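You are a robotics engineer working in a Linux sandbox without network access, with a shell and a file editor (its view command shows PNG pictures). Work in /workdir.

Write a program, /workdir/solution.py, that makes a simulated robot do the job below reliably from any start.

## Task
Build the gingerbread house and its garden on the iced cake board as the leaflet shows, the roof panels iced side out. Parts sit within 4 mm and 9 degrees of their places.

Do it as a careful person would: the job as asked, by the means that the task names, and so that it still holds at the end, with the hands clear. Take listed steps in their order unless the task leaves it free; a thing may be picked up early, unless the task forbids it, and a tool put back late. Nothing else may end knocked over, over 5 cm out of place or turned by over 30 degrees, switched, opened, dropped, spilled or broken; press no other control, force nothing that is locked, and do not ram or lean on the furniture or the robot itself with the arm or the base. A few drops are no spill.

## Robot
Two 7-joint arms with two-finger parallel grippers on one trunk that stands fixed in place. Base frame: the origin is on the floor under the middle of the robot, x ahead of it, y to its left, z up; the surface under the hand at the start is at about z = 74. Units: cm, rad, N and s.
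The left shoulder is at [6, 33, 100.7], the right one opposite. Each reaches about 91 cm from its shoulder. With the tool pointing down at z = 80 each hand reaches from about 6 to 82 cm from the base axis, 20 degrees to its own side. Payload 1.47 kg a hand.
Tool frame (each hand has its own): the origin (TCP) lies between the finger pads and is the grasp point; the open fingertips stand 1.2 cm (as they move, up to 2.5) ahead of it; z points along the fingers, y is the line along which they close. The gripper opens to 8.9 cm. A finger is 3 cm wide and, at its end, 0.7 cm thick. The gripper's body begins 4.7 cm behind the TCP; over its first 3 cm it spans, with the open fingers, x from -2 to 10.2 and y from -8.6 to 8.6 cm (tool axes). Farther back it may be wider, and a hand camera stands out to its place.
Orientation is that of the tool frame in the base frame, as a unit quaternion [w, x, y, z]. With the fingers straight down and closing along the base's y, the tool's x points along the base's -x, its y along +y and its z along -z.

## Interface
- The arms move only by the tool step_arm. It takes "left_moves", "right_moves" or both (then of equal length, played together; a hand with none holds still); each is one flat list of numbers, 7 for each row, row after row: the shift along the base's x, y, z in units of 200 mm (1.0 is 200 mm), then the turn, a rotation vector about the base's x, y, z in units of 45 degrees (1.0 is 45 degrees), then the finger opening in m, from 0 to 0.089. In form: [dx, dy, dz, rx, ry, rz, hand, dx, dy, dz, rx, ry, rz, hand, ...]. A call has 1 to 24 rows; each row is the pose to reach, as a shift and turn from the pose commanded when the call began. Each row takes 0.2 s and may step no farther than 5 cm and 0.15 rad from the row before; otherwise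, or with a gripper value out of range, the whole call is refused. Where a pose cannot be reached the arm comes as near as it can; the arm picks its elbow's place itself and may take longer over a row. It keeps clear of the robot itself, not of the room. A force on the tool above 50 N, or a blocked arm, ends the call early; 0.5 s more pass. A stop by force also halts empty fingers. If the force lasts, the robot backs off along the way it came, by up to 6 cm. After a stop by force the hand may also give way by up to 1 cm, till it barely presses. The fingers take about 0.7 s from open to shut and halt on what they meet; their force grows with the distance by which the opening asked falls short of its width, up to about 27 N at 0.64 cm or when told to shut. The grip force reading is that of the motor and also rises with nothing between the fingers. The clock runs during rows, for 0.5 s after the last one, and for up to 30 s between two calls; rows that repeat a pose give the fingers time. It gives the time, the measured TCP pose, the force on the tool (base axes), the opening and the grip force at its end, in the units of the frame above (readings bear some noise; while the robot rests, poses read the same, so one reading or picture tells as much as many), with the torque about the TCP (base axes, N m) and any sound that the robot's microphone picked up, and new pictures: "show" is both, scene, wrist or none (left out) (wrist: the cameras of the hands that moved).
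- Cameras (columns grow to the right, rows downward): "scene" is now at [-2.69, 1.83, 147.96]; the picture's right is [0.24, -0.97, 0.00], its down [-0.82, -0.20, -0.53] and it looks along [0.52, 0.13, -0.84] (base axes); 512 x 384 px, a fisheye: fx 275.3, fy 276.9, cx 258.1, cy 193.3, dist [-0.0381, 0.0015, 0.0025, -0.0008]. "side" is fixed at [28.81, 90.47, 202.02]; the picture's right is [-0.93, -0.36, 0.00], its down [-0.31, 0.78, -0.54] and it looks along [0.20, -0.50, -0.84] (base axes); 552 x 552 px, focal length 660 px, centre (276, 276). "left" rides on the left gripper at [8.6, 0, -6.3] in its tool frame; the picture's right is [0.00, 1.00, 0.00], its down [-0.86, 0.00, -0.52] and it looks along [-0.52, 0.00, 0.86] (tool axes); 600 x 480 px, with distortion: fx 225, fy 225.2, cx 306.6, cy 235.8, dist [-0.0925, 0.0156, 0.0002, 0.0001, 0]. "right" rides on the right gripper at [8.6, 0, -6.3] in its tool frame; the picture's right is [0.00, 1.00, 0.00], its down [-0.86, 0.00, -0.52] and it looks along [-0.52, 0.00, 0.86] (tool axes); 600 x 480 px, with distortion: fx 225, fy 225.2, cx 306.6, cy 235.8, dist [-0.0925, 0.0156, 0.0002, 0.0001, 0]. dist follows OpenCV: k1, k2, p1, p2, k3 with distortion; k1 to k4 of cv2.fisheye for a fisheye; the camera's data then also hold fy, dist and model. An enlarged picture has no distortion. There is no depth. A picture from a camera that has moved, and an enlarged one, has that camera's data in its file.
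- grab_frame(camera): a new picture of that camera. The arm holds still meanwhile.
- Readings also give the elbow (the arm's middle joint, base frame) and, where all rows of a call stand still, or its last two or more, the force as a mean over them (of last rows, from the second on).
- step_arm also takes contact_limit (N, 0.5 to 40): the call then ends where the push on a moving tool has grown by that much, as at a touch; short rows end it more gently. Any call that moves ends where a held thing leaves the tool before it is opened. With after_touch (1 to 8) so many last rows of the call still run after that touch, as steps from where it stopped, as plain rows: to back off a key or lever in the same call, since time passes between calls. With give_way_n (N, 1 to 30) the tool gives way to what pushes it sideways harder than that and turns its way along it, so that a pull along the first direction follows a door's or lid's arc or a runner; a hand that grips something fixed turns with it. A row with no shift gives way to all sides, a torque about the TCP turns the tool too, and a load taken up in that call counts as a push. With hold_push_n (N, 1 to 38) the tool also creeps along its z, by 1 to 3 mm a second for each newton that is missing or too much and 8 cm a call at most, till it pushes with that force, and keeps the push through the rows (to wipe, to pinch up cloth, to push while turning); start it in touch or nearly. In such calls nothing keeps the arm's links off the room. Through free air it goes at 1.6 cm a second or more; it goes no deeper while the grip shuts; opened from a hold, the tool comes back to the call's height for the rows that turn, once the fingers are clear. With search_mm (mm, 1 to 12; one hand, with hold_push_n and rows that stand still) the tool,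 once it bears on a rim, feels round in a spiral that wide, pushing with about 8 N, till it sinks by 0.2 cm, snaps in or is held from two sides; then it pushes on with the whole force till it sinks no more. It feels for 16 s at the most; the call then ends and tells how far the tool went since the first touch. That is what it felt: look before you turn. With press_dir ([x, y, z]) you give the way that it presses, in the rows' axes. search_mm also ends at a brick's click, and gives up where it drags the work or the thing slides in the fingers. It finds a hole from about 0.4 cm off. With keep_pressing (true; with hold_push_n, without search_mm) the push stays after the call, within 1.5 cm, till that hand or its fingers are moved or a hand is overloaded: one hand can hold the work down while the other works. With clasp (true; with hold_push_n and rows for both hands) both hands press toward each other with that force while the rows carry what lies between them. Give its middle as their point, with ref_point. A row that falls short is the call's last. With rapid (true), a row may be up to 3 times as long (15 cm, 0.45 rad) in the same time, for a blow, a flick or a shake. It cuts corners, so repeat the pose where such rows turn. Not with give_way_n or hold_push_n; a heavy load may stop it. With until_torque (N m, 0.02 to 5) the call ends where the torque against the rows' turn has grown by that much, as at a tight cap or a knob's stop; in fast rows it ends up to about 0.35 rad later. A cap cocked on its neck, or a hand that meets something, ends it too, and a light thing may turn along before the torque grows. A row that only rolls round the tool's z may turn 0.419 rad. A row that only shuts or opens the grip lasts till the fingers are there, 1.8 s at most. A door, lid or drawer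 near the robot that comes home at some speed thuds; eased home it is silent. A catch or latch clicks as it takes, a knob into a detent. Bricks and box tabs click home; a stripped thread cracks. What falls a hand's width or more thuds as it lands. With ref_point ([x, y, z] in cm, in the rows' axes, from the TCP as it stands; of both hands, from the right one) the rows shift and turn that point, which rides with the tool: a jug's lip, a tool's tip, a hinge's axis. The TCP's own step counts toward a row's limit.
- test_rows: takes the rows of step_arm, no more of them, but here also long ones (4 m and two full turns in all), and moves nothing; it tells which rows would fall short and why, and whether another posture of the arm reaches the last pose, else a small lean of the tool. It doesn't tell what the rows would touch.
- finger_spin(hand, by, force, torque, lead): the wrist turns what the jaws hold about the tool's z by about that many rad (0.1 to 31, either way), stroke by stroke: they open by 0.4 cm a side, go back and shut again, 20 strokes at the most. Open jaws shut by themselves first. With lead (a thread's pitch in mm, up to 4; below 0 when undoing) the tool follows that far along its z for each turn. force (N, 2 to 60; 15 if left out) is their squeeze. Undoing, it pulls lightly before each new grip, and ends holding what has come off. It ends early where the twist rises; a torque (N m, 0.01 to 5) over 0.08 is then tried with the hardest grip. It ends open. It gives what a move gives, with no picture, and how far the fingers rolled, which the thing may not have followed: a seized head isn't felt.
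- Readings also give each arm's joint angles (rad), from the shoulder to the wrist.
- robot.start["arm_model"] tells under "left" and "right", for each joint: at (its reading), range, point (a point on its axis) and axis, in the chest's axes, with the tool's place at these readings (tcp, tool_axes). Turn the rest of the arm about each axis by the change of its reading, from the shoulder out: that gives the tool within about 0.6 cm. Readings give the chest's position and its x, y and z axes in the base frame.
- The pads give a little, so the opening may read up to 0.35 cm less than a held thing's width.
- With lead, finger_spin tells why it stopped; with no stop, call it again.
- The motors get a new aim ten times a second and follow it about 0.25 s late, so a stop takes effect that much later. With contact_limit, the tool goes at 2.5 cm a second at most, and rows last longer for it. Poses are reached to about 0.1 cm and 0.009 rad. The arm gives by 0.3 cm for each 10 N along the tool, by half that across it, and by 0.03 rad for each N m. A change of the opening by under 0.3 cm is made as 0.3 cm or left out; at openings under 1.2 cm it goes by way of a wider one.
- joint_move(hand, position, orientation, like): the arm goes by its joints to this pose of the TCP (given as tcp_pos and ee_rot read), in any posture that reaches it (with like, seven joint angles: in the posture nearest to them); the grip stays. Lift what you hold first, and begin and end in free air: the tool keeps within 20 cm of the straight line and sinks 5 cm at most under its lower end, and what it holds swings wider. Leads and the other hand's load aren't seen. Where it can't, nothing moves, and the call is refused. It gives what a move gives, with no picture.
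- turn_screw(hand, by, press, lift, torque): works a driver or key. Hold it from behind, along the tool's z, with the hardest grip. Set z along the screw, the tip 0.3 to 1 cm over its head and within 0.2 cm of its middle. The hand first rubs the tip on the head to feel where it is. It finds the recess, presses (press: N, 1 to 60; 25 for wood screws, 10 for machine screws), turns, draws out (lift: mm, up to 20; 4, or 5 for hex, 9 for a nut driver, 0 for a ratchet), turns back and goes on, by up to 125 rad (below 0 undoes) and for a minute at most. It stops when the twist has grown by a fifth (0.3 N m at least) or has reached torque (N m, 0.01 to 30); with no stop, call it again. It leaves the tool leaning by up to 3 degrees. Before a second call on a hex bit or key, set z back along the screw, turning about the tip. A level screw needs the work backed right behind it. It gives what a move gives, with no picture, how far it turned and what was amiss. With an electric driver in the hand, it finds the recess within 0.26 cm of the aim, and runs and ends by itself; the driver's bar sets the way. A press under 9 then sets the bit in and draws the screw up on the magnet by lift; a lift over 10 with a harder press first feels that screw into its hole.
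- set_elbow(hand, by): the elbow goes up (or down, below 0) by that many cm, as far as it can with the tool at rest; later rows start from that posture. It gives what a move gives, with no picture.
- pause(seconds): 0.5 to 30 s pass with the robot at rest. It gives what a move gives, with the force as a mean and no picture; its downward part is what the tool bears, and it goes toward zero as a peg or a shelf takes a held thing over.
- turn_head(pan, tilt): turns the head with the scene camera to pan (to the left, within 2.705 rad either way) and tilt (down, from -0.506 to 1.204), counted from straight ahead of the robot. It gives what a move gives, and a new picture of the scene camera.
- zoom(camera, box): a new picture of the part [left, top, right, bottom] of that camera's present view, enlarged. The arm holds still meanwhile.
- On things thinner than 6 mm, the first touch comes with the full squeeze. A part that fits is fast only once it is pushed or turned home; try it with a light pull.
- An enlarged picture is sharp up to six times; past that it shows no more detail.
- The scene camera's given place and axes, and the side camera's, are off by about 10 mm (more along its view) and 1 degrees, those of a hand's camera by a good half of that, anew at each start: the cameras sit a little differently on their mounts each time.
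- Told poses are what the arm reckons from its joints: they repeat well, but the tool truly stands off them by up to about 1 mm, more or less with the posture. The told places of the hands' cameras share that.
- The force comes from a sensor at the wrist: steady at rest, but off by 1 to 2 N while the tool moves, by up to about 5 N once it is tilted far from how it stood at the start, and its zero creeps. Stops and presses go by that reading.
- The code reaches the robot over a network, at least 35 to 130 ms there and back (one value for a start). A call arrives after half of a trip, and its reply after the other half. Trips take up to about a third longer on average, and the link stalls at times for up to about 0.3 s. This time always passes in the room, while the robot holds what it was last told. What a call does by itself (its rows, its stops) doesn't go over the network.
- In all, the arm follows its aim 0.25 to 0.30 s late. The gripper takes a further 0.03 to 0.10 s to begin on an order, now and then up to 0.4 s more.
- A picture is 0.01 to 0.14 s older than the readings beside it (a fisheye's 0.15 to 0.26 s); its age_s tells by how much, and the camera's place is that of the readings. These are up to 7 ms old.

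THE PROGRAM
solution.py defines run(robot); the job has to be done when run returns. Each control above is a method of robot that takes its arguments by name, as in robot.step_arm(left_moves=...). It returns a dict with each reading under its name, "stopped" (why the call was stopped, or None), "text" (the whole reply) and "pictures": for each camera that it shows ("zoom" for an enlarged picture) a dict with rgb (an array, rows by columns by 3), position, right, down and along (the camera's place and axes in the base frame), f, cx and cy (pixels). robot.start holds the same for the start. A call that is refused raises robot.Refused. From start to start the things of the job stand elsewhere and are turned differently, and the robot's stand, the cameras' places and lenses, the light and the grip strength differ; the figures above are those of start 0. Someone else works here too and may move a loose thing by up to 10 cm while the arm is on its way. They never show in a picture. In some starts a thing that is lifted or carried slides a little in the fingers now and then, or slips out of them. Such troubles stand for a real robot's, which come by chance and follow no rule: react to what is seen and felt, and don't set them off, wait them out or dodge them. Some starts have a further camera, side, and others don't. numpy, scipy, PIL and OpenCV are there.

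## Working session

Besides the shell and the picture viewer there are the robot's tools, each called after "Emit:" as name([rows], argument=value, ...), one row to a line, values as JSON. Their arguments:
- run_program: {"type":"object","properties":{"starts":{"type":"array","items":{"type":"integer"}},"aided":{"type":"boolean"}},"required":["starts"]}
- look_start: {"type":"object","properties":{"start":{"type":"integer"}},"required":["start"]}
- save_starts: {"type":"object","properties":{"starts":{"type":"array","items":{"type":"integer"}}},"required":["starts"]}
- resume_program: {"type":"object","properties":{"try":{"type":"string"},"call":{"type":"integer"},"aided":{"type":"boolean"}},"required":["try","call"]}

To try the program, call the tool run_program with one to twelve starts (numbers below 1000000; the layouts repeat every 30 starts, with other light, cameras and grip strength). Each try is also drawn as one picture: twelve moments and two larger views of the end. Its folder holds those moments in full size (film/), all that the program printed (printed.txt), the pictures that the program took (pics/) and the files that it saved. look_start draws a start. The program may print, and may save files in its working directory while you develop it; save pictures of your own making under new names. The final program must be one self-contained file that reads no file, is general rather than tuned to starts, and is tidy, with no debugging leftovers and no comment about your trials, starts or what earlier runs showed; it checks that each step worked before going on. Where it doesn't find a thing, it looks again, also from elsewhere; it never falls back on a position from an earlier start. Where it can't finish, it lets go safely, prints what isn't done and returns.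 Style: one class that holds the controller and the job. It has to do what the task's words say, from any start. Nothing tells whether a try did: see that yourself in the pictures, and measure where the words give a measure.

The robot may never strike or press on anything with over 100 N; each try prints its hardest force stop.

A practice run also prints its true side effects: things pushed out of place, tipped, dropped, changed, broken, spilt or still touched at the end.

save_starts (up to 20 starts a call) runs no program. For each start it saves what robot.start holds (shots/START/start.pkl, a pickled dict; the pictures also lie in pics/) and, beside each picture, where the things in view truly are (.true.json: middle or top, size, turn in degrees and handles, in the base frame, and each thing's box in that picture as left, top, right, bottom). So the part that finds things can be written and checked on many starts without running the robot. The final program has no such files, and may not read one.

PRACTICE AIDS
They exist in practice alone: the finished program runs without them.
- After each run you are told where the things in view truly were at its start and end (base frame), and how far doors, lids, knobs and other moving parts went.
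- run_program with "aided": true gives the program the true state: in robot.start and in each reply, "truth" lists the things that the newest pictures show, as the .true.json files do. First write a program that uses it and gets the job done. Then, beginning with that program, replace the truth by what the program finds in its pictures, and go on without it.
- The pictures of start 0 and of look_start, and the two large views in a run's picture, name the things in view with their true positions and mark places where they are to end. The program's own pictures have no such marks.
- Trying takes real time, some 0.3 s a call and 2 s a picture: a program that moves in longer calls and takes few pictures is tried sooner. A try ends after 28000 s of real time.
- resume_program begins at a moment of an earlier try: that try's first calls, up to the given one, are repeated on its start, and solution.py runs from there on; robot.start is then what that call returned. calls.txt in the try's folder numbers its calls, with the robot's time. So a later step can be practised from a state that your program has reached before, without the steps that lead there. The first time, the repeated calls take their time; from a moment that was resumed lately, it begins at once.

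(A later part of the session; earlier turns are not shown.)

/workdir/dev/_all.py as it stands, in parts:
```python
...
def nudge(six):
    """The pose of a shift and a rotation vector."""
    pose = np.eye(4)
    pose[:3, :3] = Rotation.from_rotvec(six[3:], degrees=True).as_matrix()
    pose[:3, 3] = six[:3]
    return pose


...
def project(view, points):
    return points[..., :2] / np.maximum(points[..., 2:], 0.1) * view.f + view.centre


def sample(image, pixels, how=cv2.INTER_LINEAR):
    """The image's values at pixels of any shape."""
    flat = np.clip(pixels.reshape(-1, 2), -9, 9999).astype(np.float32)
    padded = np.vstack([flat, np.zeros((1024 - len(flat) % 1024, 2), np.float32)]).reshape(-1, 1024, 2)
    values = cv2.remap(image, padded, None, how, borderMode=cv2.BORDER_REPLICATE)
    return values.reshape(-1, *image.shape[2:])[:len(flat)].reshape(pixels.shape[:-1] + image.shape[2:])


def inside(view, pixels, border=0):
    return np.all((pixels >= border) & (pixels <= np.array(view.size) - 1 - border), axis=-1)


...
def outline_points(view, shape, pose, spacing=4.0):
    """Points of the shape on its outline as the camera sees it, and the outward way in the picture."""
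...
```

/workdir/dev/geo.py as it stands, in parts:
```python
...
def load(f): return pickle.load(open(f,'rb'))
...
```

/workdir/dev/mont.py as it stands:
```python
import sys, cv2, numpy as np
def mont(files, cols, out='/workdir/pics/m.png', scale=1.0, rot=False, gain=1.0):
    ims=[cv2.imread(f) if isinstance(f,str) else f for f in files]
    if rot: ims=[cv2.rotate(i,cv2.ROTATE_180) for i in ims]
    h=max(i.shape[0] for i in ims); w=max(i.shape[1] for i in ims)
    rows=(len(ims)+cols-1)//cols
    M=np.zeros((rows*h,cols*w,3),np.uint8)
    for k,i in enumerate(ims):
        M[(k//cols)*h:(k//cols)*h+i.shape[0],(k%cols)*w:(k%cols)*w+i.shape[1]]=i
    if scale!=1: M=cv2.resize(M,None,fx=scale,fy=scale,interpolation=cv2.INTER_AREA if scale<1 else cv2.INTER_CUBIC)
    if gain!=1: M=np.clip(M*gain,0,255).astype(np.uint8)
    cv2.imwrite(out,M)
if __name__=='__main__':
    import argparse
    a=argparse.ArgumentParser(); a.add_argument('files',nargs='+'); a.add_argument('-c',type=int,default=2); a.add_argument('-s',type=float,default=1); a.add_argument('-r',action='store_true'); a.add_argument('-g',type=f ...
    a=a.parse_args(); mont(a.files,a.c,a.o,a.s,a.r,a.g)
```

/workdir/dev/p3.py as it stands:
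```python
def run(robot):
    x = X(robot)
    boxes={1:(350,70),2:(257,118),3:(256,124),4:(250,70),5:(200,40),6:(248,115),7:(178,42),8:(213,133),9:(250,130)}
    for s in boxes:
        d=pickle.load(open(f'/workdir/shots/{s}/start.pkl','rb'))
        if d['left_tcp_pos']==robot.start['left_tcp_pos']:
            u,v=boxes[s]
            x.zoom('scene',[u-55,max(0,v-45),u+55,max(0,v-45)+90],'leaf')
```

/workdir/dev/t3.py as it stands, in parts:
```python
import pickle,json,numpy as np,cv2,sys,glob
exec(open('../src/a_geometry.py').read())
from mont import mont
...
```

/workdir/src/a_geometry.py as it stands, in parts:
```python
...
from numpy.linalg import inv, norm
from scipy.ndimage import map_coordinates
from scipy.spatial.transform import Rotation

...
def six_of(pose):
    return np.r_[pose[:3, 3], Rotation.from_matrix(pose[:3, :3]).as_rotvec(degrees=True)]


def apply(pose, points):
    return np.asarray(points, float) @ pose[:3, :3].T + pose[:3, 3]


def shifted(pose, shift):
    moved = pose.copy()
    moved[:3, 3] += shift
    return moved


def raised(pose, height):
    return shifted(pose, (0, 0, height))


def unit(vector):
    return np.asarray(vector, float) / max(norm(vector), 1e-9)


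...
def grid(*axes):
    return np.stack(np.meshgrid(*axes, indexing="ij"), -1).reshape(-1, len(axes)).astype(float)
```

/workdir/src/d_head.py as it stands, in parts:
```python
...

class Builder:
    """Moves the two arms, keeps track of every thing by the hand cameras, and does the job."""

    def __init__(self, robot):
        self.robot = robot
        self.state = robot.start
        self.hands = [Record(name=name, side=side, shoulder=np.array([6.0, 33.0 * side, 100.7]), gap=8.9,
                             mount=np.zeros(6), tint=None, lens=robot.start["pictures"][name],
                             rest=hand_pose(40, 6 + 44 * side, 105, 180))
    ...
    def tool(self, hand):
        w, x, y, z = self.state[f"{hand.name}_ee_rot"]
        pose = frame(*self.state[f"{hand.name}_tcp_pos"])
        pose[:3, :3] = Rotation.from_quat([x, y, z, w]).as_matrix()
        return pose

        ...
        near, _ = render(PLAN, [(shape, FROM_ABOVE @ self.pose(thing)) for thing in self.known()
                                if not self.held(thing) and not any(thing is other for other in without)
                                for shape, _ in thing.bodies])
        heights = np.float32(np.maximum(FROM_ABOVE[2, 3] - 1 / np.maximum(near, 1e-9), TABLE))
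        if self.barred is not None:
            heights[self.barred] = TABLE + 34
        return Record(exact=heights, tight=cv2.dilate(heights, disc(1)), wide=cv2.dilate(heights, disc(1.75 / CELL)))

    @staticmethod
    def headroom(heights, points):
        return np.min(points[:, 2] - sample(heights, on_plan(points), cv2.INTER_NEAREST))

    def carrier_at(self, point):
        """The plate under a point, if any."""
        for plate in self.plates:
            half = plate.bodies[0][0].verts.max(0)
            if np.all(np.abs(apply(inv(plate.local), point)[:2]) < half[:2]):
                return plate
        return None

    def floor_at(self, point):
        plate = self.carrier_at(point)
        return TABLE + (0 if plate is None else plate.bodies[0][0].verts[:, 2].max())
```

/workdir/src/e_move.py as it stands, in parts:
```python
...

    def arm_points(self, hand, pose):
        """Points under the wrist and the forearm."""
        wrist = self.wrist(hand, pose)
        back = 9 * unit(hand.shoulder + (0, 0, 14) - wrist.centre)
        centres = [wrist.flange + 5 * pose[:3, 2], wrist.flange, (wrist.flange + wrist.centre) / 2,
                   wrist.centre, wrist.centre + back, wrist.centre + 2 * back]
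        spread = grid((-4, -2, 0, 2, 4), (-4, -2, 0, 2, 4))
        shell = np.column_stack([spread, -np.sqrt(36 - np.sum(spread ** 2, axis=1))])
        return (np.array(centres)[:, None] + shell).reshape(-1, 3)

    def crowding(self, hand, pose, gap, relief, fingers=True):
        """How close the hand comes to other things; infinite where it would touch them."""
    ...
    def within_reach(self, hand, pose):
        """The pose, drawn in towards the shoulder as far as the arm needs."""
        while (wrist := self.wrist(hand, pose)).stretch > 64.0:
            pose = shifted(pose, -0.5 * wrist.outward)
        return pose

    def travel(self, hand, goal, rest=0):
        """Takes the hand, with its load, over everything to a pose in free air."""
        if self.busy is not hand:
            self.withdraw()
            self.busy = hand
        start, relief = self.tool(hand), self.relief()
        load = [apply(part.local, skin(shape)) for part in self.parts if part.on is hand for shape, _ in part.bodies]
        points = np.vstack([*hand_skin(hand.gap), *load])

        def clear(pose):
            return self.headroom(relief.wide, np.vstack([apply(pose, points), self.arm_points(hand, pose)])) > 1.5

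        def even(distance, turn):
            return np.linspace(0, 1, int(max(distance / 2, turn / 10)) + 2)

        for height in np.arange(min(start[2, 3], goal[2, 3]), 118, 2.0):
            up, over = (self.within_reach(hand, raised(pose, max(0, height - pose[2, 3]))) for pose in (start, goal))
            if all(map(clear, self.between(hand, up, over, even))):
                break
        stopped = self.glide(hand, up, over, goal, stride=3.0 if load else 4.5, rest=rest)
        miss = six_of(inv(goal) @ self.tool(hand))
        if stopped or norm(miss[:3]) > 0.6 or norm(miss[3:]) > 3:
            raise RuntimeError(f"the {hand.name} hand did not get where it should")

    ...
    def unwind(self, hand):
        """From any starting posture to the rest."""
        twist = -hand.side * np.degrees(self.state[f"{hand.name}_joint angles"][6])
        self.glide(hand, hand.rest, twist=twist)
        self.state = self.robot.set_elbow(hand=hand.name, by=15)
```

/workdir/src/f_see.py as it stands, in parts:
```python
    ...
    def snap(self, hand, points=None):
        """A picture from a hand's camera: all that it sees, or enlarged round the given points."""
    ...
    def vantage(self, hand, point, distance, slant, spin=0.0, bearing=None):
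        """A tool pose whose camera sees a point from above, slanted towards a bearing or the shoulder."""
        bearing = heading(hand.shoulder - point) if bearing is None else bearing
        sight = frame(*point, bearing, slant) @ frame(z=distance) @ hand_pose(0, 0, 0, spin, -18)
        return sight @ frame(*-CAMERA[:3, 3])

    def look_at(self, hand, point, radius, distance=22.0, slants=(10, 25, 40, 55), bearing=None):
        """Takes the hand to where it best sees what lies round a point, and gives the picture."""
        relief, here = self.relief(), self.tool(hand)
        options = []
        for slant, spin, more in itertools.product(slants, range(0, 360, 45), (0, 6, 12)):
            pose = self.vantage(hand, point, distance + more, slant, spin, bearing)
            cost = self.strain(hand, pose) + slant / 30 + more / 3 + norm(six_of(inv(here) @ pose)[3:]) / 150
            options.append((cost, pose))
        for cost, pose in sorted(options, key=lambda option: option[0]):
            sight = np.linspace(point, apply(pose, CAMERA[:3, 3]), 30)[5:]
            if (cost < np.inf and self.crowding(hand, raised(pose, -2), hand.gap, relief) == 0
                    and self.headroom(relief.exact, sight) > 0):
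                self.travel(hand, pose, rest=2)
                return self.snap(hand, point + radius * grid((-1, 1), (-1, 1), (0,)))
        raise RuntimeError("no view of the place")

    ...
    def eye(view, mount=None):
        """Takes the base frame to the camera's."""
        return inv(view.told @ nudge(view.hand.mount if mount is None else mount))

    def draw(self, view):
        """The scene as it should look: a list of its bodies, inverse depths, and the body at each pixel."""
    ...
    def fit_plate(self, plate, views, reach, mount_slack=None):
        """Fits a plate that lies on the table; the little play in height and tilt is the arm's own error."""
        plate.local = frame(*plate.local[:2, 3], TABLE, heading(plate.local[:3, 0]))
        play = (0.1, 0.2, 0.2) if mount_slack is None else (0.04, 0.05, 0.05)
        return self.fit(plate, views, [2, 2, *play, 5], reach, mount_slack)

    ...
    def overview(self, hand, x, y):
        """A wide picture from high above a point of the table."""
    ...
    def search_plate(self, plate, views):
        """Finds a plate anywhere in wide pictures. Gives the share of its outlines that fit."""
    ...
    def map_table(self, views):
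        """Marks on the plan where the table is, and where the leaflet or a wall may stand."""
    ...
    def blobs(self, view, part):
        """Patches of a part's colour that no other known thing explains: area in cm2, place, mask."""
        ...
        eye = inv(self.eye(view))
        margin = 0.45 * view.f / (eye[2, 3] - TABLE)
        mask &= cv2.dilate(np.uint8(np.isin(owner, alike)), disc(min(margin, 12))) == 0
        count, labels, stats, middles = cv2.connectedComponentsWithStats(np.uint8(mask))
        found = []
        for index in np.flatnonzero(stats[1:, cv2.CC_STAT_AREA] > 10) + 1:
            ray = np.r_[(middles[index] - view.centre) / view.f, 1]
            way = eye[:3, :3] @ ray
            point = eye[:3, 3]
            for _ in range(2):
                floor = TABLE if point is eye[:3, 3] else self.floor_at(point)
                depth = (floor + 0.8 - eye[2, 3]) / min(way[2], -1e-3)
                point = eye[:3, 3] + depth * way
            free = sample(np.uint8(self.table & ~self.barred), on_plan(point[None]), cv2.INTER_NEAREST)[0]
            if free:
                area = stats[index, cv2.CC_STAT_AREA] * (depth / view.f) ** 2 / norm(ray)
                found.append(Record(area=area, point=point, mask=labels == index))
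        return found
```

View /workdir/pics/m.png

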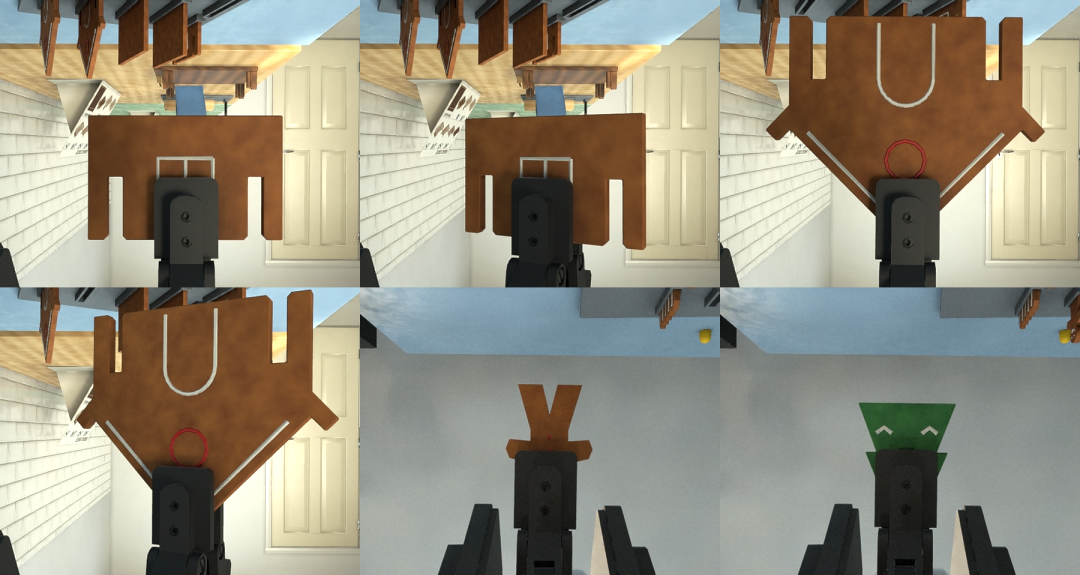

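```bash
cd /workdir; python - <<'E'
import re
p='src/a_geometry.py'; s=open(p).read()
s=s.replace('''from scipy.ndimage import map_coordinates
''','')
s=s.replace('''def shifted(pose, shift):
    moved = pose.copy()
    moved[:3, 3] += shift
    return moved
''','''def shifted(pose, shift):
    """The pose after a shift in the base frame; many shifts give many poses."""
    moved = np.tile(pose, np.shape(shift)[:-1] + (1, 1))
    moved[..., :3, 3] += shift
    return moved
''')
s=s.replace('''    return np.asarray(vector, float) / max(norm(vector), 1e-9)
''','''    return np.asarray(vector, float) / np.maximum(norm(vector, axis=-1, keepdims=True), 1e-9)


def dot(a, b):
    return np.sum(a * b, axis=-1)
''')
open(p,'w').write(s)
p='src/e_move.py'; s=open(p).read()
a=s.index('    @staticmethod\n    def wrist'); b=s.index('    def arm_points')
s=s[:a]+'''    @staticmethod
    def wrist(hand, pose):
        """The arm at one or many tool poses, with its elbow up."""
        x, y, axis, tcp = np.moveaxis(pose[..., :3, :], -1, 0)
        flange = tcp - 24.7 * axis
        outward = unit((flange - hand.shoulder) * (1, 1, 0))
        offset = unit(outward - dot(outward, axis)[..., None] * axis)
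        centre = flange - 7.6 * offset
        return Record(flange=flange, centre=centre, outward=outward, stretch=norm(centre - hand.shoulder, axis=-1),
                      apart=dot(centre - hand.shoulder, outward), bend=np.degrees(np.arccos(dot(outward, axis))),
                      twist=np.degrees(np.arctan2(-dot(offset, y), dot(offset, x))))

    def strain(self, hand, pose):
        """How awkward a tool pose is for an arm; infinite where it is out of reach."""
        wrist = self.wrist(hand, pose)
        excess = [(wrist.stretch - 56) / 4, (27 - wrist.apart) / 5, (abs(wrist.twist) - 115) / 20, (wrist.bend - 115) / 20]
        reached = (wrist.stretch < 64) & (wrist.apart > 17) & (abs(wrist.twist) < 162) & (wrist.bend > 26) & (wrist.bend < 145)
        return np.where(reached, np.sum(np.maximum(excess, 0) ** 2, axis=0), np.inf)

'''+s[b:]
s=s.replace('raise RuntimeError','raise Trouble').replace('.stretch > 64.0:','.stretch > 63.5:')
open(p,'w').write(s)
p='src/d_head.py'; s=open(p).read()
s=s.replace('''class Builder:''','''class Trouble(Exception):
    """A step did not go as it should."""


class Builder:''')
open(p,'w').write(s)
p='src/f_see.py'; s=open(p).read()
a=s.index('    def look_at'); b=s.index('    @staticmethod\n    def eye')
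s=s[:a]+'''    def vantages(self, hand, point, distance, slants, bearing=None):
        """The free tool poses that give a view of a point, the best first."""
        relief, here = self.relief(), self.tool(hand)
        options = []
        for slant, spin, more in itertools.product(slants, range(0, 360, 30), (0, 6, 12)):
            pose = self.vantage(hand, point, distance + more, slant, spin, bearing)
            cost = self.strain(hand, pose) + slant / 30 + more / 3 + norm(six_of(inv(here) @ pose)[3:]) / 150
            options.append((cost, pose))
        for cost, pose in sorted(options, key=lambda option: option[0]):
            sight = np.linspace(point, apply(pose, CAMERA[:3, 3]), 30)[5:]
            if (cost < np.inf and self.crowding(hand, raised(pose, -2), hand.gap, relief) == 0
                    and self.headroom(relief.exact, sight) > 0):
                yield pose

    def look_at(self, hand, point, radius, distance=22.0, slants=(10, 25, 40, 55), bearing=None, pose=None):
        """Takes the hand to where it best sees what lies round a point, and gives the picture."""
        if pose is None:
            pose = next(self.vantages(hand, point, distance, slants, bearing), None)
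        if pose is None:
            raise Trouble(f"the {hand.name} hand gets no view of a place")
        self.travel(hand, pose, rest=2)
        return self.snap(hand, point + radius * grid((-1, 1), (-1, 1), (0,)))

'''+s[b:]
s=s.replace('''            point = eye[:3, 3]
            for _ in range(2):
                floor = TABLE if point is eye[:3, 3] else self.floor_at(point)
                depth = (floor + 0.8 - eye[2, 3]) / min(way[2], -1e-3)
                point = eye[:3, 3] + depth * way
''','''            floor = TABLE
            for _ in range(2):
                depth = (floor + 0.8 - eye[2, 3]) / min(way[2], -1e-3)
                point = eye[:3, 3] + depth * way
                floor = self.floor_at(point)
''')
open(p,'w').write(s)
E
cat > src/g_ready.py <<'E'

    # ------------------------------------------------------------ getting ready

    def calibrate(self, hand):
        """Finds how the camera sits on its hand, from views of the board with the hand turned about."""
        point = apply(self.board.local, (0, 0, ICING))
        poses = list(self.vantages(hand, point, 20, (5, 20, 35, 50)))
        chosen = poses[:1]
        while 0 < len(chosen) < 4:
            chosen.append(max(poses, key=lambda pose: min(norm(six_of(inv(pose) @ other)) for other in chosen)
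                              - 12 * self.strain(hand, pose)))
        chosen.sort(key=lambda pose: self.wrist(hand, pose).twist)
        views = [self.look_at(hand, point, 15, pose=pose) for pose in chosen]
        mount, board, slack = hand.mount, self.board.local, np.repeat([0.6, 0.7], 3)
        for attempt in range(8 * bool(views)):
            hand.mount = mount + np.random.default_rng(attempt).normal(size=6) * slack * bool(attempt)
            self.board.local = board
            views = views[1:] + views[:1]
            for count in range(1, len(views) + 1):
                support = self.fit_plate(self.board, views[:count], 2.0, slack)
            if support > 0.8:
                return
        raise Trouble(f"the {hand.name} camera's views of the board do not agree")

    def track(self, plate, view):
        """Fits a plate to a new picture, and searches the picture if it is not where it was."""
        before = plate.local
        if self.fit_plate(plate, [view], 0.6) > 0.65:
            return True
        plate.local = before
        if self.fit_plate(plate, [view], 2.0) > 0.65:
            return True
        view.tint = view.hand.tint
        if self.search_plate(plate, [view]) > 0.65:
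            return True
        plate.local = before
        return False

    def inspect(self, plate, hand):
        """Looks a plate up, from farther off if it is not where it was."""
        for distance, radius in ((24, 17), (34, 34)):
            if self.track(plate, self.look_at(hand, raised(plate.local, 2)[:3, 3], radius, distance)):
                return
        raise Trouble(f"the {plate.name} is not to be seen")

    def survey(self):
        """Finds the table, the board, the racks and the gumdrops."""
        for hand in self.hands:
            self.unwind(hand)
        views = [self.overview(hand, x, y) for hand, spots in ((self.right, ((45, -20), (66, -18))),
                                                               (self.left, ((45, 28), (66, 24)))) for x, y in spots]
        for plate in self.plates:
            if self.search_plate(plate, views) < 0.35:
                raise Trouble(f"the {plate.name} is not to be found")
        self.map_table(views)
        for rack in self.plates[1:]:
            self.calibrate(rack.hand)
            self.inspect(rack, rack.hand)
        self.map_table(views)
        return views
E
cat > src/z_dev.py <<'E'


# ======== development harness ========
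import pickle, time, os, traceback, json
np.set_printoptions(suppress=True, linewidth=200, precision=2)
LOG = open('log.txt', 'w')
def log(*a):
    print(*a, file=LOG, flush=True)
class Counting:
    def __init__(s, robot, n=0): s.robot = robot; s.n = n; s.start = robot.start; s.Refused = robot.Refused; s.t = 0
    def __getattr__(s, name):
        def call(**k):
            r = getattr(s.robot, name)(**k); s.n += 1; s.t = r.get('t', s.t)
            if r.get('stopped'): log(f'   #{s.n} stopped:', r['stopped'][:90])
            for line in r.get('text', '').split('\n'):
                if any(w in line.lower() for w in ('sound', 'heard', 'microphone', 'short', 'slid')): log(f'   #{s.n} text:', line[:200])
            return r
        return call
def overlay(b, v, k=1):
    bodies, near, owner = b.draw(v); im = cv2.resize(v.rgb[:, :, ::-1], None, fx=k, fy=k, interpolation=cv2.INTER_CUBIC)
    for i, body in enumerate(bodies):
        pts, out = outline_points(v, body.shape, body.pose, 4); c = apply(body.pose, pts); px = project(v, c)
        if not len(px): continue
        ok = inside(v, px) & (sample(owner, px - 1.5 * out, cv2.INTER_NEAREST) == i) & (1 / np.maximum(sample(near, px - 1.5 * out, cv2.INTER_NEAREST), 1e-6) > c[:, 2] - 1.5)
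        q = np.rint((px[ok] + 0.5) * k - 0.5).astype(int); im[q[:, 1], q[:, 0]] = (0, 255, 255) if body.thing is None else (255, 0, 255) if body.colour in ('rail', 'green', 'icing') else (0, 255, 0)
    return im[::-1, ::-1].copy()
def pose_text(P):
    return f'{P[:3,3]} ypr {Rotation.from_matrix(P[:3,:3]).as_euler("ZYX",degrees=True)}'
class Dev(Builder):
    def new_view(self, hand, picture):
        v = super().new_view(hand, picture); v.rgb = picture['rgb']; v.n = getattr(self.robot, 'n', 0)
        if hasattr(self.robot, 'n'):
            pickle.dump(dict(picture=picture, hand=hand.name, world=self.dump()), open(f'v{v.n:04d}.pkl', 'wb'))
        return v
    def dump(self):
        d = {k: v for k, v in self.__dict__.items() if k not in ('robot', 'views')}
        d['state'] = {k: v for k, v in self.state.items() if k not in ('pictures', 'text', 'arm_model')}
        import zlib
        return zlib.compress(pickle.dumps(d), 1)
    def restore(self, blob):
        import zlib
        self.__dict__.update(pickle.loads(zlib.decompress(blob)))
        for t in self.parts: t.bodies = KINDS[t.name].bodies
    def mark(self, name):
        open(f'c{self.robot.n:04d}.pkl', 'wb').write(self.dump())
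        log(f'== #{self.robot.n} t={self.robot.t:.0f} cpu={time.process_time():.0f} real={time.time()-T0:.0f} {name}')
    def fit(self, thing, views, slack, reach, mount_slack=None):
        before = thing.local; s = super().fit(thing, views, slack, reach, mount_slack)
        log(f'   fit {thing.name} v{[v.n for v in views]} reach {reach} support {s:.2f} moved {six_of(inv(before) @ thing.local)}', '' if mount_slack is None else f'mount {views[0].hand.mount}')
        if hasattr(self.robot, 'n'): cv2.imwrite(f'v{views[-1].n:04d}.jpg', overlay(self, views[-1]))
        return s
T0 = time.time()
def run(robot):
    b = Dev(Counting(robot))
    if RESUME:
        state = b.state
        b.restore(open(glob_one(f'/workdir/runs/{RESUME[0]}/c{RESUME[1]:04d}.pkl'), 'rb').read()); b.robot.n = RESUME[1]
        if 'left_tcp_pos' in state: b.state = state
    try:
        script(b)
    except Exception:
        log(traceback.format_exc()); print(traceback.format_exc()[-300:])
    b.mark('end')
def glob_one(p): return p
E
cat > dev/build.py <<'E'
"""build.py SCRIPTFILE [RUN CALL] -> solution.py with the dev harness"""
import sys,glob
src=''.join(open(f).read() for f in sorted(glob.glob('/workdir/src/[a-y]_*.py')))
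if sys.argv[1]=='final': out=src
else:
    out=src+open('/workdir/src/z_dev.py').read()+f"\nRESUME={(sys.argv[2],int(sys.argv[3])) if len(sys.argv)>2 else None!r}\n"+open(sys.argv[1]).read()
compile(out,'solution.py','exec'); open('/workdir/solution.py','w').write(out)
E
cat > dev/s1.py <<'E'
def script(b):
    views=b.survey()
    for p in b.plates: log(p.name,pose_text(p.local))
    for g in b.gumdrops: log(g.name,[(v.n,round(x.area,1),np.round(x.point,1)) for v in views for x in b.blobs(v,g) if x.area>0.8])
    b.mark('surveyed')
E
python dev/build.py dev/s1.py; df -h /workdir | tail -1
```

```text
/dev/vda        252G  1.8G   80G   3% /
```

Emit:
run_program(starts=[0,8], aided=true)

```text
start 0: the program ran to its end; ended at 132 s after 40 calls; force stops 0; side effects: none; picture: runs/012_start0/film.png
truly, at the start (base frame, cm): iced cake board middle [51.1, 14.6, 75.0], turned 170.0 degrees; gingerbread wall middle [47.6, 59.6, 78.2], turned -115.0 degrees; gingerbread gable middle [61.2, 46.2, 80.9], turned -115.0 degrees; gingerbread roof panel middle [50.3, 51.3, 79.2], turned -115.0 degrees; tree foot middle [73.1, -9.6, 77.5], turned -86.0 degrees; tree top middle [78.6, -9.3, 78.8], turned -86.0 degrees; gingerbread man middle [67.6, -10.0, 78.1], turned -86.0 degrees; gingerbread fence middle [62.1, -9.8, 76.6], turned -86.0 degrees; gingerbread wall middle [42.2, 48.1, 78.2], turned -115.0 degrees; gingerbread gable middle [66.1, 43.8, 80.9], turned -115.0 degrees; gingerbread roof panel middle [55.6, 48.8, 79.2], turned -115.0 degrees; tree foot middle [73.7, -19.6, 77.5], turned -86.0 degrees; tree top middle [79.2, -19.3, 78.8], turned -86.0 degrees; gingerbread man middle [68.2, -20.0, 78.1], turned -86.0 degrees; gingerbread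 fence middle [62.8, -20.8, 76.6], turned -86.0 degrees; candy stick middle [53.6, 38.2, 76.3], turned -25.0 degrees
truly, at the end (base frame, cm): iced cake board middle [51.1, 14.6, 75.0], turned 170.0 degrees; gingerbread wall middle [47.6, 59.6, 78.2], turned -115.0 degrees; gingerbread gable middle [61.2, 46.2, 80.9], turned -115.0 degrees; gingerbread roof panel middle [50.3, 51.3, 79.2], turned -115.0 degrees; tree foot middle [73.1, -9.6, 77.5], turned -86.0 degrees; tree top middle [78.6, -9.3, 78.8], turned -86.0 degrees; gingerbread man middle [67.6, -10.0, 78.1], turned -86.0 degrees; gingerbread fence middle [62.1, -9.8, 76.6], turned -86.0 degrees; gingerbread wall middle [42.2, 48.1, 78.2], turned -115.0 degrees; gingerbread gable middle [66.1, 43.8, 80.9], turned -115.0 degrees; gingerbread roof panel middle [55.6, 48.8, 79.2], turned -115.0 degrees; tree foot middle [73.7, -19.6, 77.5], turned -86.0 degrees; tree top middle [79.2, -19.3, 78.8], turned -86.0 degrees; gingerbread man middle [68.2, -20.0, 78.1], turned -86.0 degrees; gingerbread fence middle [62.8, -20.8, 76.6], turned -86.0 degrees; candy stick middle [53.6, 38.2, 76.3], turned -25.0 degrees
^^^^^^^^
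  File "solution.py", line 677, in look_at
    self.travel(hand, pose, rest=2)
    ~~~~~~~~~~~^^^^^^^^^^^^^^^^^^^^
  File "solution.py", line 608, in travel
    raise Trouble(f"the {hand.name} hand did not get where it should")
<run_path>.Trouble: the right hand did not get where it should

start 8: the program ran to its end; ended at 148 s after 43 calls; force stops 0; side effects: none; picture: runs/012_start8/film.png
truly, at the start (base frame, cm): iced cake board middle [61.9, 8.4, 75.0], turned -7.0 degrees; gingerbread wall middle [57.3, 53.0, 78.2], turned -103.0 degrees; gingerbread gable middle [73.4, 42.7, 80.9], turned -103.0 degrees; gingerbread roof panel middle [61.7, 45.4, 79.2], turned -103.0 degrees; tree foot middle [72.6, -19.3, 77.5], turned -99.0 degrees; tree top middle [78.1, -20.1, 78.8], turned -99.0 degrees; gingerbread man middle [67.2, -18.5, 78.1], turned -99.0 degrees; gingerbread fence middle [61.8, -17.2, 76.6], turned -99.0 degrees; gingerbread wall middle [54.4, 40.6, 78.2], turned -103.0 degrees; gingerbread gable middle [78.7, 41.4, 80.9], turned -103.0 degrees; gingerbread roof panel middle [67.3, 44.1, 79.2], turned -103.0 degrees; tree foot middle [71.1, -29.2, 77.5], turned -99.0 degrees; tree top middle [76.6, -30.0, 78.8], turned -99.0 degrees; gingerbread man middle [65.7, -28.4, 78.1], turned -99.0 degrees; gingerbread fence middle [60.2, -28.0, 76.6], turned -99.0 degrees; candy stick middle [67.6, 33.4, 76.3], turned -13.0 degrees
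truly, at the end (base frame, cm): iced cake board middle [61.9, 8.4, 75.0], turned -7.0 degrees; gingerbread wall middle [57.3, 53.0, 78.2], turned -103.0 degrees; gingerbread gable middle [73.4, 42.7, 80.9], turned -103.0 degrees; gingerbread roof panel middle [61.7, 45.4, 79.2], turned -103.0 degrees; tree foot middle [72.6, -19.3, 77.5], turned -99.0 degrees; tree top middle [78.1, -20.1, 78.8], turned -99.0 degrees; gingerbread man middle [67.2, -18.5, 78.1], turned -99.0 degrees; gingerbread fence middle [61.8, -17.2, 76.6], turned -99.0 degrees; gingerbread wall middle [54.4, 40.6, 78.2], turned -103.0 degrees; gingerbread gable middle [78.7, 41.4, 80.9], turned -103.0 degrees; gingerbread roof panel middle [67.3, 44.1, 79.2], turned -103.0 degrees; tree foot middle [71.1, -29.2, 77.5], turned -99.0 degrees; tree top middle [76.6, -30.0, 78.8], turned -99.0 degrees; gingerbread man middle [65.7, -28.4, 78.1], turned -99.0 degrees; gingerbread fence middle [60.2, -28.0, 76.6], turned -99.0 degrees; candy stick middle [67.6, 33.4, 76.3], turned -13.0 degrees
```

```bash
cd /workdir/runs; cut -c1-220 012_start0/log.txt; cut -c1-220 012_start8/log.txt; cat 012_start0/calls.txt | tr '\n' ';'; ls 012_start0
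```

```text
   fit board v[14] reach 1.5 support 0.95 moved [-0.44  0.7  -0.35 -0.03 -0.02 -2.68] 
   fit board v[8] reach 1.5 support 0.37 moved [-0.3  -0.73 -0.07 -0.05 -0.05 -2.38] 
   fit house rack v[14] reach 1.5 support 0.68 moved [-0.22 -0.29 -0.44 -0.11 -0.01  0.04] 
   fit house rack v[14] reach 1.5 support 0.31 moved [-0.3   0.23  0.12 -0.06 -0.01  0.13] 
   fit garden rack v[16] reach 1.5 support 0.84 moved [ 0.29 -0.03 -0.21  0.08  0.25  0.79] 
   fit garden rack v[14] reach 1.5 support 0.20 moved [ 0.23 -0.39 -0.05 -0.04  0.03 -3.97] 
   fit board v[21] reach 2.0 support 0.99 moved [-0.15 -0.4  -0.    0.    0.   -0.1 ] mount [ 0.05  0.11 -0.53 -0.19 -0.46 -0.08]
   fit board v[21, 24] reach 2.0 support 0.98 moved [ 0.5   0.06 -0.    0.    0.01  0.15] mount [-0.04  0.6  -0.43 -0.12 -0.46 -0.23]
   fit board v[21, 24, 26] reach 2.0 support 0.98 moved [ 0.01 -0.01  0.04  0.01 -0.01  0.35] mount [-0.02  0.6  -0.47 -0.18 -0.46 -0.6 ]
   fit board v[21, 24, 26, 19] reach 2.0 support 0.98 moved [ 0.02 -0.01  0.09  0.05 -0.02  0.  ] mount [-0.08  0.61 -0.52 -0.19 -0.31 -0.58]
   fit house rack v[28] reach 0.6 support 0.22 moved [-0.29 -0.   -0.12 -0.01  0.36  0.28] 
   fit house rack v[28] reach 2.0 support 0.70 moved [-0.34 -0.81  0.03 -0.17 -0.    0.32] 
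   #40 text: right hand out of reach, approached as far as the arm can: row 6 (row 6: the arm is stretched; short by 0.6 cm and 0.052 rad)
Traceback (most recent call last):
  File "solution.py", line 1011, in run
    script(b)
    ~~~~~~^^^
  File "solution.py", line 1019, in script
    views=b.survey()
  File "solution.py", line 948, in survey
    self.calibrate(rack.hand)
    ~~~~~~~~~~~~~~^^^^^^^^^^^
  File "solution.py", line 904, in calibrate
    views = [self.look_at(hand, point, 15, pose=pose) for pose in chosen]
             ~~~~~~~~~~~~^^^^^^^^^^^^^^^^^^^^^^^^^^^^
  File "solution.py", line 677, in look_at
    self.travel(hand, pose, rest=2)
    ~~~~~~~~~~~^^^^^^^^^^^^^^^^^^^^
  File "solution.py", line 608, in travel
    raise Trouble(f"the {hand.name} hand did not get where it should")
<run_path>.Trouble: the right hand did not get where it should

== #40 t=132 cpu=38 real=183 end
   fit board v[10] reach 1.5 support 0.82 moved [ 0.14 -0.07 -0.09 -0.09 -0.11  1.48] 
   fit board v[16] reach 1.5 support 0.18 moved [ 0.33 -0.57  0.02 -0.01 -0.01 -2.35] 
   fit house rack v[14] reach 1.5 support 0.71 moved [-0.95 -0.    0.05  0.03  0.05  0.  ] 
   fit house rack v[14] reach 1.5 support 0.13 moved [ 0.51 -0.09  0.01  0.14  0.01  1.47] 
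   fit garden rack v[10] reach 1.5 support 0.81 moved [-0.02 -0.31 -0.1   0.13 -0.06 -2.64] 
   fit garden rack v[10] reach 1.5 support 0.22 moved [-0.7  -0.16  0.03 -0.04 -0.02 -2.41] 
   fit board v[22] reach 2.0 support 0.32 moved [-0.71  0.04  0.    0.    0.   -0.75] mount [-0.   -0.13  0.4   0.19  0.09  0.01]
   fit board v[22, 24] reach 2.0 support 0.98 moved [0.19 0.52 0.   0.04 0.01 0.48] mount [ 0.57 -0.21  0.38  0.08  0.4  -0.36]
   fit board v[22, 24, 27] reach 2.0 support 0.97 moved [ 0.04 -0.13 -0.18  0.03  0.08  0.21] mount [ 0.71 -0.32  0.59 -0.05  0.44 -0.56]
   fit board v[22, 24, 27, 19] reach 2.0 support 0.90 moved [-0.01  0.03 -0.08  0.03  0.08  0.28] mount [ 0.68 -0.29  0.48 -0.05  0.47 -0.84]
   fit house rack v[29] reach 0.6 support 0.70 moved [ 0.9  -0.2  -0.07 -0.15 -0.11  1.06] 
   fit board v[37] reach 2.0 support 0.97 moved [ 0.03 -0.41  0.    0.   -0.   -0.67] mount [-0.08  0.04  0.13 -0.54 -0.8   0.21]
   fit board v[37, 39] reach 2.0 support 0.96 moved [0.29 0.36 0.   0.01 0.   0.37] mount [ 0.09 -0.26  0.33 -0.42 -0.86 -0.09]
   fit board v[37, 39, 41] reach 2.0 support 0.97 moved [-0.02 -0.08  0.05  0.04  0.04  0.2 ] mount [ 0.18 -0.24  0.26 -0.53 -0.92 -0.29]
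   fit board v[37, 39, 41, 34] reach 2.0 support 0.95 moved [-0.04 -0.04  0.08  0.02 -0.06  0.32] mount [ 0.15 -0.1   0.27 -0.26 -0.69 -0.61]
   fit garden rack v[43] reach 0.6 support 0.70 moved [-0.47 -0.27 -0.1   0.01 -0.25  0.48] 
board [61.94  8.22 74.08] ypr [-6.07 -0.06  0.02]
house rack [66.82 44.1  73.93] ypr [-102.94   -0.11   -0.15]
garden rack [ 65.49 -23.45  73.9 ] ypr [-98.15  -0.25   0.  ]
yellow gumdrop [(10, np.float64(2.7), array([ 91. , -22. ,  74.8])), (16, np.float64(3.0), array([ 90.9, -21.7,  74.8]))]
red gumdrop [(8, np.float64(2.9), array([ 52.5, -15.8,  75.8])), (10, np.float64(2.9), array([ 52.6, -16.1,  75.8])), (14, np.float64(2.6), array([ 52.5, -15.1,  75.8])), (16, np.float64(3.5), array([ 52.5, -15.8,  75.8]
purple gumdrop [(8, np.float64(1.9), array([ 41.4, -24.4,  74.8])), (10, np.float64(1.5), array([ 41.2, -24.8,  74.8])), (16, np.float64(2.0), array([ 41.3, -24.6,  74.8]))]
orange gumdrop [(8, np.float64(3.1), array([57.4, -7. , 74.8])), (10, np.float64(2.8), array([57.4, -7.4, 74.8])), (14, np.float64(3.7), array([57.4, -7.2, 74.8])), (16, np.float64(3.6), array([57.3, -7.5, 74.8]))]
== #43 t=148 cpu=49 real=201 surveyed
== #43 t=148 cpu=49 real=201 end
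1 5.9 s step_arm;2 9.6 s step_arm;3 10.6 s set_elbow;4 16.9 s step_arm;5 21.3 s step_arm;6 22.4 s set_elbow;7 25.3 s step_arm;8 25.4 s zoom;9 28.7 s step_arm;10 28.7 s zoom;11 32.2 s step_arm;12 33.1 s set_elbow;13 36.2 s step_arm;14 36.2 s zoom;15 39.5 s step_arm;16 39.5 s zoom;17 68.1 s step_arm;18 69.5 s step_arm;19 69.6 s zoom;20 75.3 s step_arm;21 75.4 s zoom;22 81.0 s step_arm;23 81.9 s step_arm;24 81.9 s zoom;25 86.4 s step_arm;26 86.5 s zoom;27 98.5 s step_arm;28 98.6 s zoom;29 105.4 s step_arm;30 106.4 s set_elbow;31 112.0 s step_arm;32 116.0 s step_arm;33 116.0 s zoom;34 121.7 s step_arm;35 122.5 s step_arm;36 122.6 s zoom;37 128.5 s step_arm;38 129.5 s step_arm;39 129.5 s zoom;40 131.9 s step_arm;c0040.pkl
calls.txt
film
film.png
log.txt
pics
printed.txt
solution.py
v0008.jpg
v0008.pkl
v0010.pkl
v0014.jpg
v0014.pkl
v0016.jpg
v0016.pkl
v0019.jpg
v0019.pkl
v0021.jpg
v0021.pkl
v0024.jpg
v0024.pkl
v0026.jpg
v0026.pkl
v0028.jpg
v0028.pkl
v0033.pkl
v0036.pkl
v0039.pkl
```

```bash
cd /workdir/dev; cat > off.py <<'E'
import pickle,glob,sys,os,time,json,zlib,types
_src=''.join(open(f).read() for f in sorted(glob.glob('/workdir/src/[a-y]_*.py')))+open('/workdir/src/z_dev.py').read().replace("LOG = open('log.txt', 'w')","import sys; LOG=sys.stdout")
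open('/workdir/dev/_all.py','w').write(_src); exec(compile(_src,'/workdir/dev/_all.py','exec'))
from mont import mont
_st=pickle.load(open('/workdir/shots/0/start.pkl','rb'))
def rundir(r): return glob.glob(f'/workdir/runs/{r}*')[0]
def world(r,n):
    b=Dev(Record(start=_st)); b.restore(open(f'{rundir(r)}/c{n:04d}.pkl','rb').read()); return b
def seen(r,n,b=None):
    d=pickle.load(open(f'{rundir(r)}/v{n:04d}.pkl','rb'))
    if b is None: b=Dev(Record(start=_st)); b.restore(d['world'])
    keep=b.state; b.state=pickle.loads(zlib.decompress(d['world']))['state']
    v=b.new_view(getattr(b,d['hand']),d['picture']); v.n=n; v.state=b.state; b.state=keep
    return b,v
def builder(s): return Dev(Record(start=pickle.load(open(f'/workdir/shots/{s}/start.pkl','rb'))))
E
cat > t8.py <<'E'
from off import *
b=world('012_start0',40); h=b.right; T=b.tool(h); w=b.wrist(h,T); print(pose_text(T),w, b.state['right_joint angles'],b.state['right_elbow'])
ims=[]
for n in (19,21,24,26):
    _,v=seen('012_start0',n,b); ims.append(overlay(b,v)); print(n,pose_text(v.tool),b.wrist(b.left,v.tool).stretch,v.f)
_,v=seen('012_start0',14,b); ims.append(cv2.resize(overlay(b,v,2)[80:560,300:900],None,fx=1,fy=1))
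_,v=seen('012_start0',28,b); ims.append(overlay(b,v))
mont(ims,3,scale=0.8)
E
python t8.py
```

```text
[43.95 14.91 89.65] ypr [ -30.01  -18.04 -169.61] namespace(flange=array([ 35.21,  14.81, 112.75]), centre=array([ 31.69,   8.22, 111.39]), outward=array([0.52, 0.85, 0.  ]), stretch=np.float64(49.728867229746164), apart=np.float64(48.56401454777068), bend=np.float64(79.17323227616603), twist=np.float64(88.6350326352206)) [1.011, 1.183, 0.127, 0.41, 2.704, -1.375, -1.552] [20.9, -7.99, 106.91]
19 [50.25  9.   98.79] ypr [ 98.46 -15.56 175.59] 51.00839991159114 379.0
21 [44.25 13.83 86.03] ypr [  8.55 -22.36 177.38] 28.153379221575523 260.6
24 [46.97 21.91 84.8 ] ypr [ -90.05  -27.02 -160.78] 25.84776060931916 231.5
26 [54.33 18.92 98.73] ypr [-143.59  -15.34 -175.22] 50.842083624517905 296.4
```

View /workdir/pics/m.png

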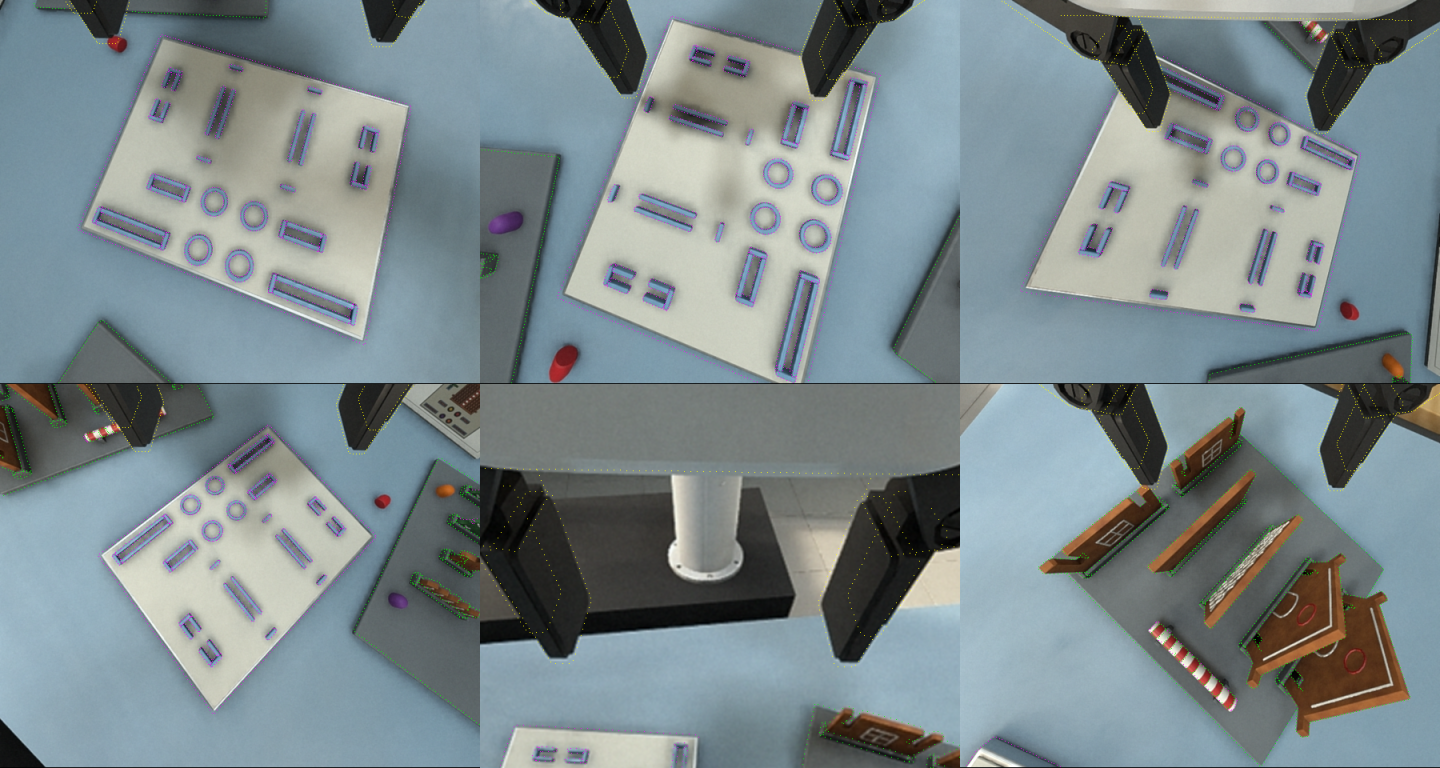

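```bash
cd /workdir/dev; cat > t8.py <<'E'
from off import *
for r,N in (('012_start0',(8,10,33,36,39)),('012_start8',(34,37,39,41,43,19,22,24,27))):
  for n in N:
    b,v=seen(r,n); w=b.wrist(v.hand,v.tool); h=v.hand.name
    print(n,h,v.tool[:3,3],v.tool[:3,2],'st',round(w.stretch),'bend',round(w.bend),'tw',round(w.twist),np.array(v.state[h+'_joint angles']),v.state[h+'_elbow'])
m=_st['arm_model']['right']
for k,v in m.items(): print(k,v)
E
python t8.py; ls; grep -n "def " geo.py eng.py | head -40
```

```text
8 right [ 44.97 -20.03 103.03] [ 0.08  0.03 -1.  ] st 41 bend 85 tw 0 [ 0.5  -0.3  -0.16  2.18 -0.06  1.17  0.05] [3.09, -35.5, 130.2]
10 right [ 65.93 -18.11 102.97] [ 0.36  0.09 -0.93] st 51 bend 68 tw 0 [ 0.43  0.2  -0.2   1.75  0.06  0.81 -0.04] [16.3, -29.41, 128.39]
33 right [54.3  10.21 87.27] [-0.07  0.31 -0.95] st 54 bend 83 tw -135 [ 0.68  0.6  -0.05  1.53  0.41  0.91 -2.55] [22.39, -20.0, 121.9]
36 right [43.31  2.07 86.62] [ 0.42  0.66 -0.63] st 28 bend 44 tw -56 [ 0.61  0.11  0.14  2.37  2.4   0.28 -2.97] [12.38, -27.61, 129.3]
39 right [44.18 15.25 86.7 ] [ 0.36 -0.   -0.93] st 50 bend 79 tw 74 [ 1.02  1.21  0.11  0.44  2.71 -1.32 -1.78] [20.91, -7.79, 106.11]
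34 right [60.93  1.01 98.44] [-0.02  0.32 -0.95] st 57 bend 83 tw -135 [ 0.55  0.51 -0.13  1.36  0.39  1.18 -2.47] [22.41, -23.71, 123.79]
37 right [50.08 -4.16 82.38] [ 0.64  0.66 -0.4 ] st 30 bend 32 tw -70 [ 1.59  0.52 -1.04  2.51  2.72  0.95 -2.98] [10.21, -16.01, 124.79]
39 right [54.81  7.01 86.21] [ 0.37  0.09 -0.92] st 48 bend 71 tw 40 [ 1.63  0.78 -1.04  1.83  0.79  0.62  0.15] [9.23, -10.21, 119.59]
41 right [54.42  9.61 98.38] [ 0.3  -0.11 -0.95] st 57 bend 83 tw 135 [ 1.62  0.99 -1.4   1.34  0.75  1.31  1.87] [9.99, -7.8, 116.09]
43 right [ 62.17 -18.24  90.94] [ 0.21 -0.28 -0.94] st 50 bend 85 tw 107 [ 1.42  0.97 -1.41  1.77  0.73  1.06  1.32] [14.79, -9.38, 116.5]
19 left [58.95  3.3  87.24] [ 0.27  0.18 -0.95] st 51 bend 83 tw -136 [ 0.7   0.48 -0.12  1.74 -0.34  0.83  2.54] [20.2, 21.8, 124.38]
22 left [54.91  7.67 86.32] [ 0.38 -0.   -0.93] st 40 bend 71 tw -41 [ 0.41  0.23  0.09  2.19 -0.5   0.42  1.03] [16.69, 27.8, 128.01]
24 left [53.37 15.22 81.65] [ 0.64 -0.46 -0.62] st 28 bend 44 tw 57 [ 0.92  0.71 -0.88  2.51 -0.74 -1.09  0.23] [22.3, 18.11, 120.6]
27 left [63.33 13.23 87.23] [ 0.06 -0.32 -0.95] st 50 bend 83 tw 136 [-0.74  1.04  1.33  1.71 -0.86  1.01 -1.8 ] [28.6, 46.7, 114.3]
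_all.py
base.py
board.pkl
build.py
cal0.py
eng.py
fit0.pkl
fit1.pkl
fit2.pkl
fit3.pkl
fit4.pkl
fit5.pkl
fit6.pkl
fit7.pkl
fit8.pkl
fit9.pkl
fitboard.py
geo.py
he0.pkl
mont.py
off.py
outl.py
p1.py
p2.py
p3.py
p4.py
p5.py
p6.py
p7.py
p8.py
s1.py
t1.py
t2.py
t3.py
t4.py
t5.py
t6.py
t7.py
t8.py
top.py
geo.py:3:def load(f): return pickle.load(open(f,'rb'))
geo.py:4:def rz(a): return Rot.from_euler('z', a, degrees=True).as_matrix()
geo.py:6:def campose(p, he=np.zeros(6)):
geo.py:10:def project(p,P,he=np.zeros(6)):
geo.py:13:def rect(p,o,ex,ey,xr,yr,s,he=np.zeros(6),off=0.0):
geo.py:18:def grid(im,xr,yr,s,step=1,col=(0,255,255)):
eng.py:7:def frame(x=0.0, y=0.0, z=0.0, yaw=0.0, pitch=0.0, roll=0.0):
eng.py:12:def apply(pose, points): return np.asarray(points, float) @ pose[:3, :3].T + pose[:3, 3]
eng.py:15:def prism(outline, depth, pose=np.eye(4)):
eng.py:25:def lathe(profile, pose=np.eye(4), n=24, closed=False):
eng.py:35:def mesh(*solids):
eng.py:46:def project(view, pts):
eng.py:49:def render(view, bodies):
eng.py:72:def contour(view, shape, pose, spacing=5.0):
eng.py:86:def sample(img, pix, order=1):
eng.py:89:def find_edges(view, feature, pix, normal, reach):
eng.py:101:def mkview(p):
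eng.py:107:def six(v):
eng.py:110:def solve(residual, x, prior, scale, steps=4):
eng.py:119:def toolpose(st,h):Traceback (most recent call last):
  File "/workdir/dev/t8.py", line 6, in <module>
    m=_st['arm_model']['right']
      ^^^
NameError: name '_st' is not defined
```

```bash
cd /workdir/dev; cat > t8.py <<'E'
from off import *
st=pickle.load(open('/workdir/shots/0/start.pkl','rb'))
for side in ('right','left'):
  m=st['arm_model'][side]
  J=m['joints']
  def fk(q):
    T=np.eye(4); out=[]
    for j,a in zip(J,q):
        p=np.array(j['point']); ax=unit(j['axis']); R=nudge(np.r_[0,0,0,ax*np.degrees(a-j['at'])]); R[:3,3]=p-R[:3,:3]@p
        out.append((apply(T,p),T[:3,:3]@ax)); T=T@R
    return out,apply(T,m['tcp']),np.array(m['tool_axes'])@T[:3,:3].T
  o,t,A=fk(np.zeros(7))
  for j,(p,a) in zip(J,o): print(j['range'],p,a)
  print(t,A.ravel())
E
python t8.py
```

```text
Traceback (most recent call last):
  File "/workdir/dev/t8.py", line 5, in <module>
    J=m['joints']
      ~^^^^^^^^^^
KeyError: 'joints'
```

```bash
cd /workdir/dev; python -c "
import pickle
st=pickle.load(open('/workdir/shots/0/start.pkl','rb')); print(st['arm_model']['right'])"
```

```text
{'at': [1.45438, -0.33475, -0.88785, 2.09335, -0.26913, 1.27444, -2.46737], 'range': [[-3.05433, 3.05433], [-2.02458, 2.05949], [-3.05433, 3.05433], [-0.05236, 3.15905], [-3.05433, 3.05433], [-1.65806, 3.10669], [-3.05433, 3.05433]], 'point': [[6.0, -33.0, 0.0], [6.0, -33.0, 0.0], [4.88, -42.56, 27.67], [9.29, -39.93, 28.76], [37.86, -19.7, 25.92], [37.86, -19.7, 25.92], [43.79, -14.94, 16.22]], 'axis': [[0.0, 0.0, 1.0], [-0.9932, 0.1161, 0.0], [-0.0381, -0.3263, 0.9445], [-0.5418, 0.801, 0.2548], [0.7467, 0.5979, -0.2916], [-0.6249, 0.7807, 0.0005], [0.0, 0.0006, -1.0]], 'slides': [False, False, False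, False, False, False, False], 'tcp': [43.79, -14.94, 1.24], 'tool_axes': [[-1.0, -0.0009, 0.0], [-0.0009, 1.0, 0.0006], [0.0, 0.0006, -1.0]]}
```

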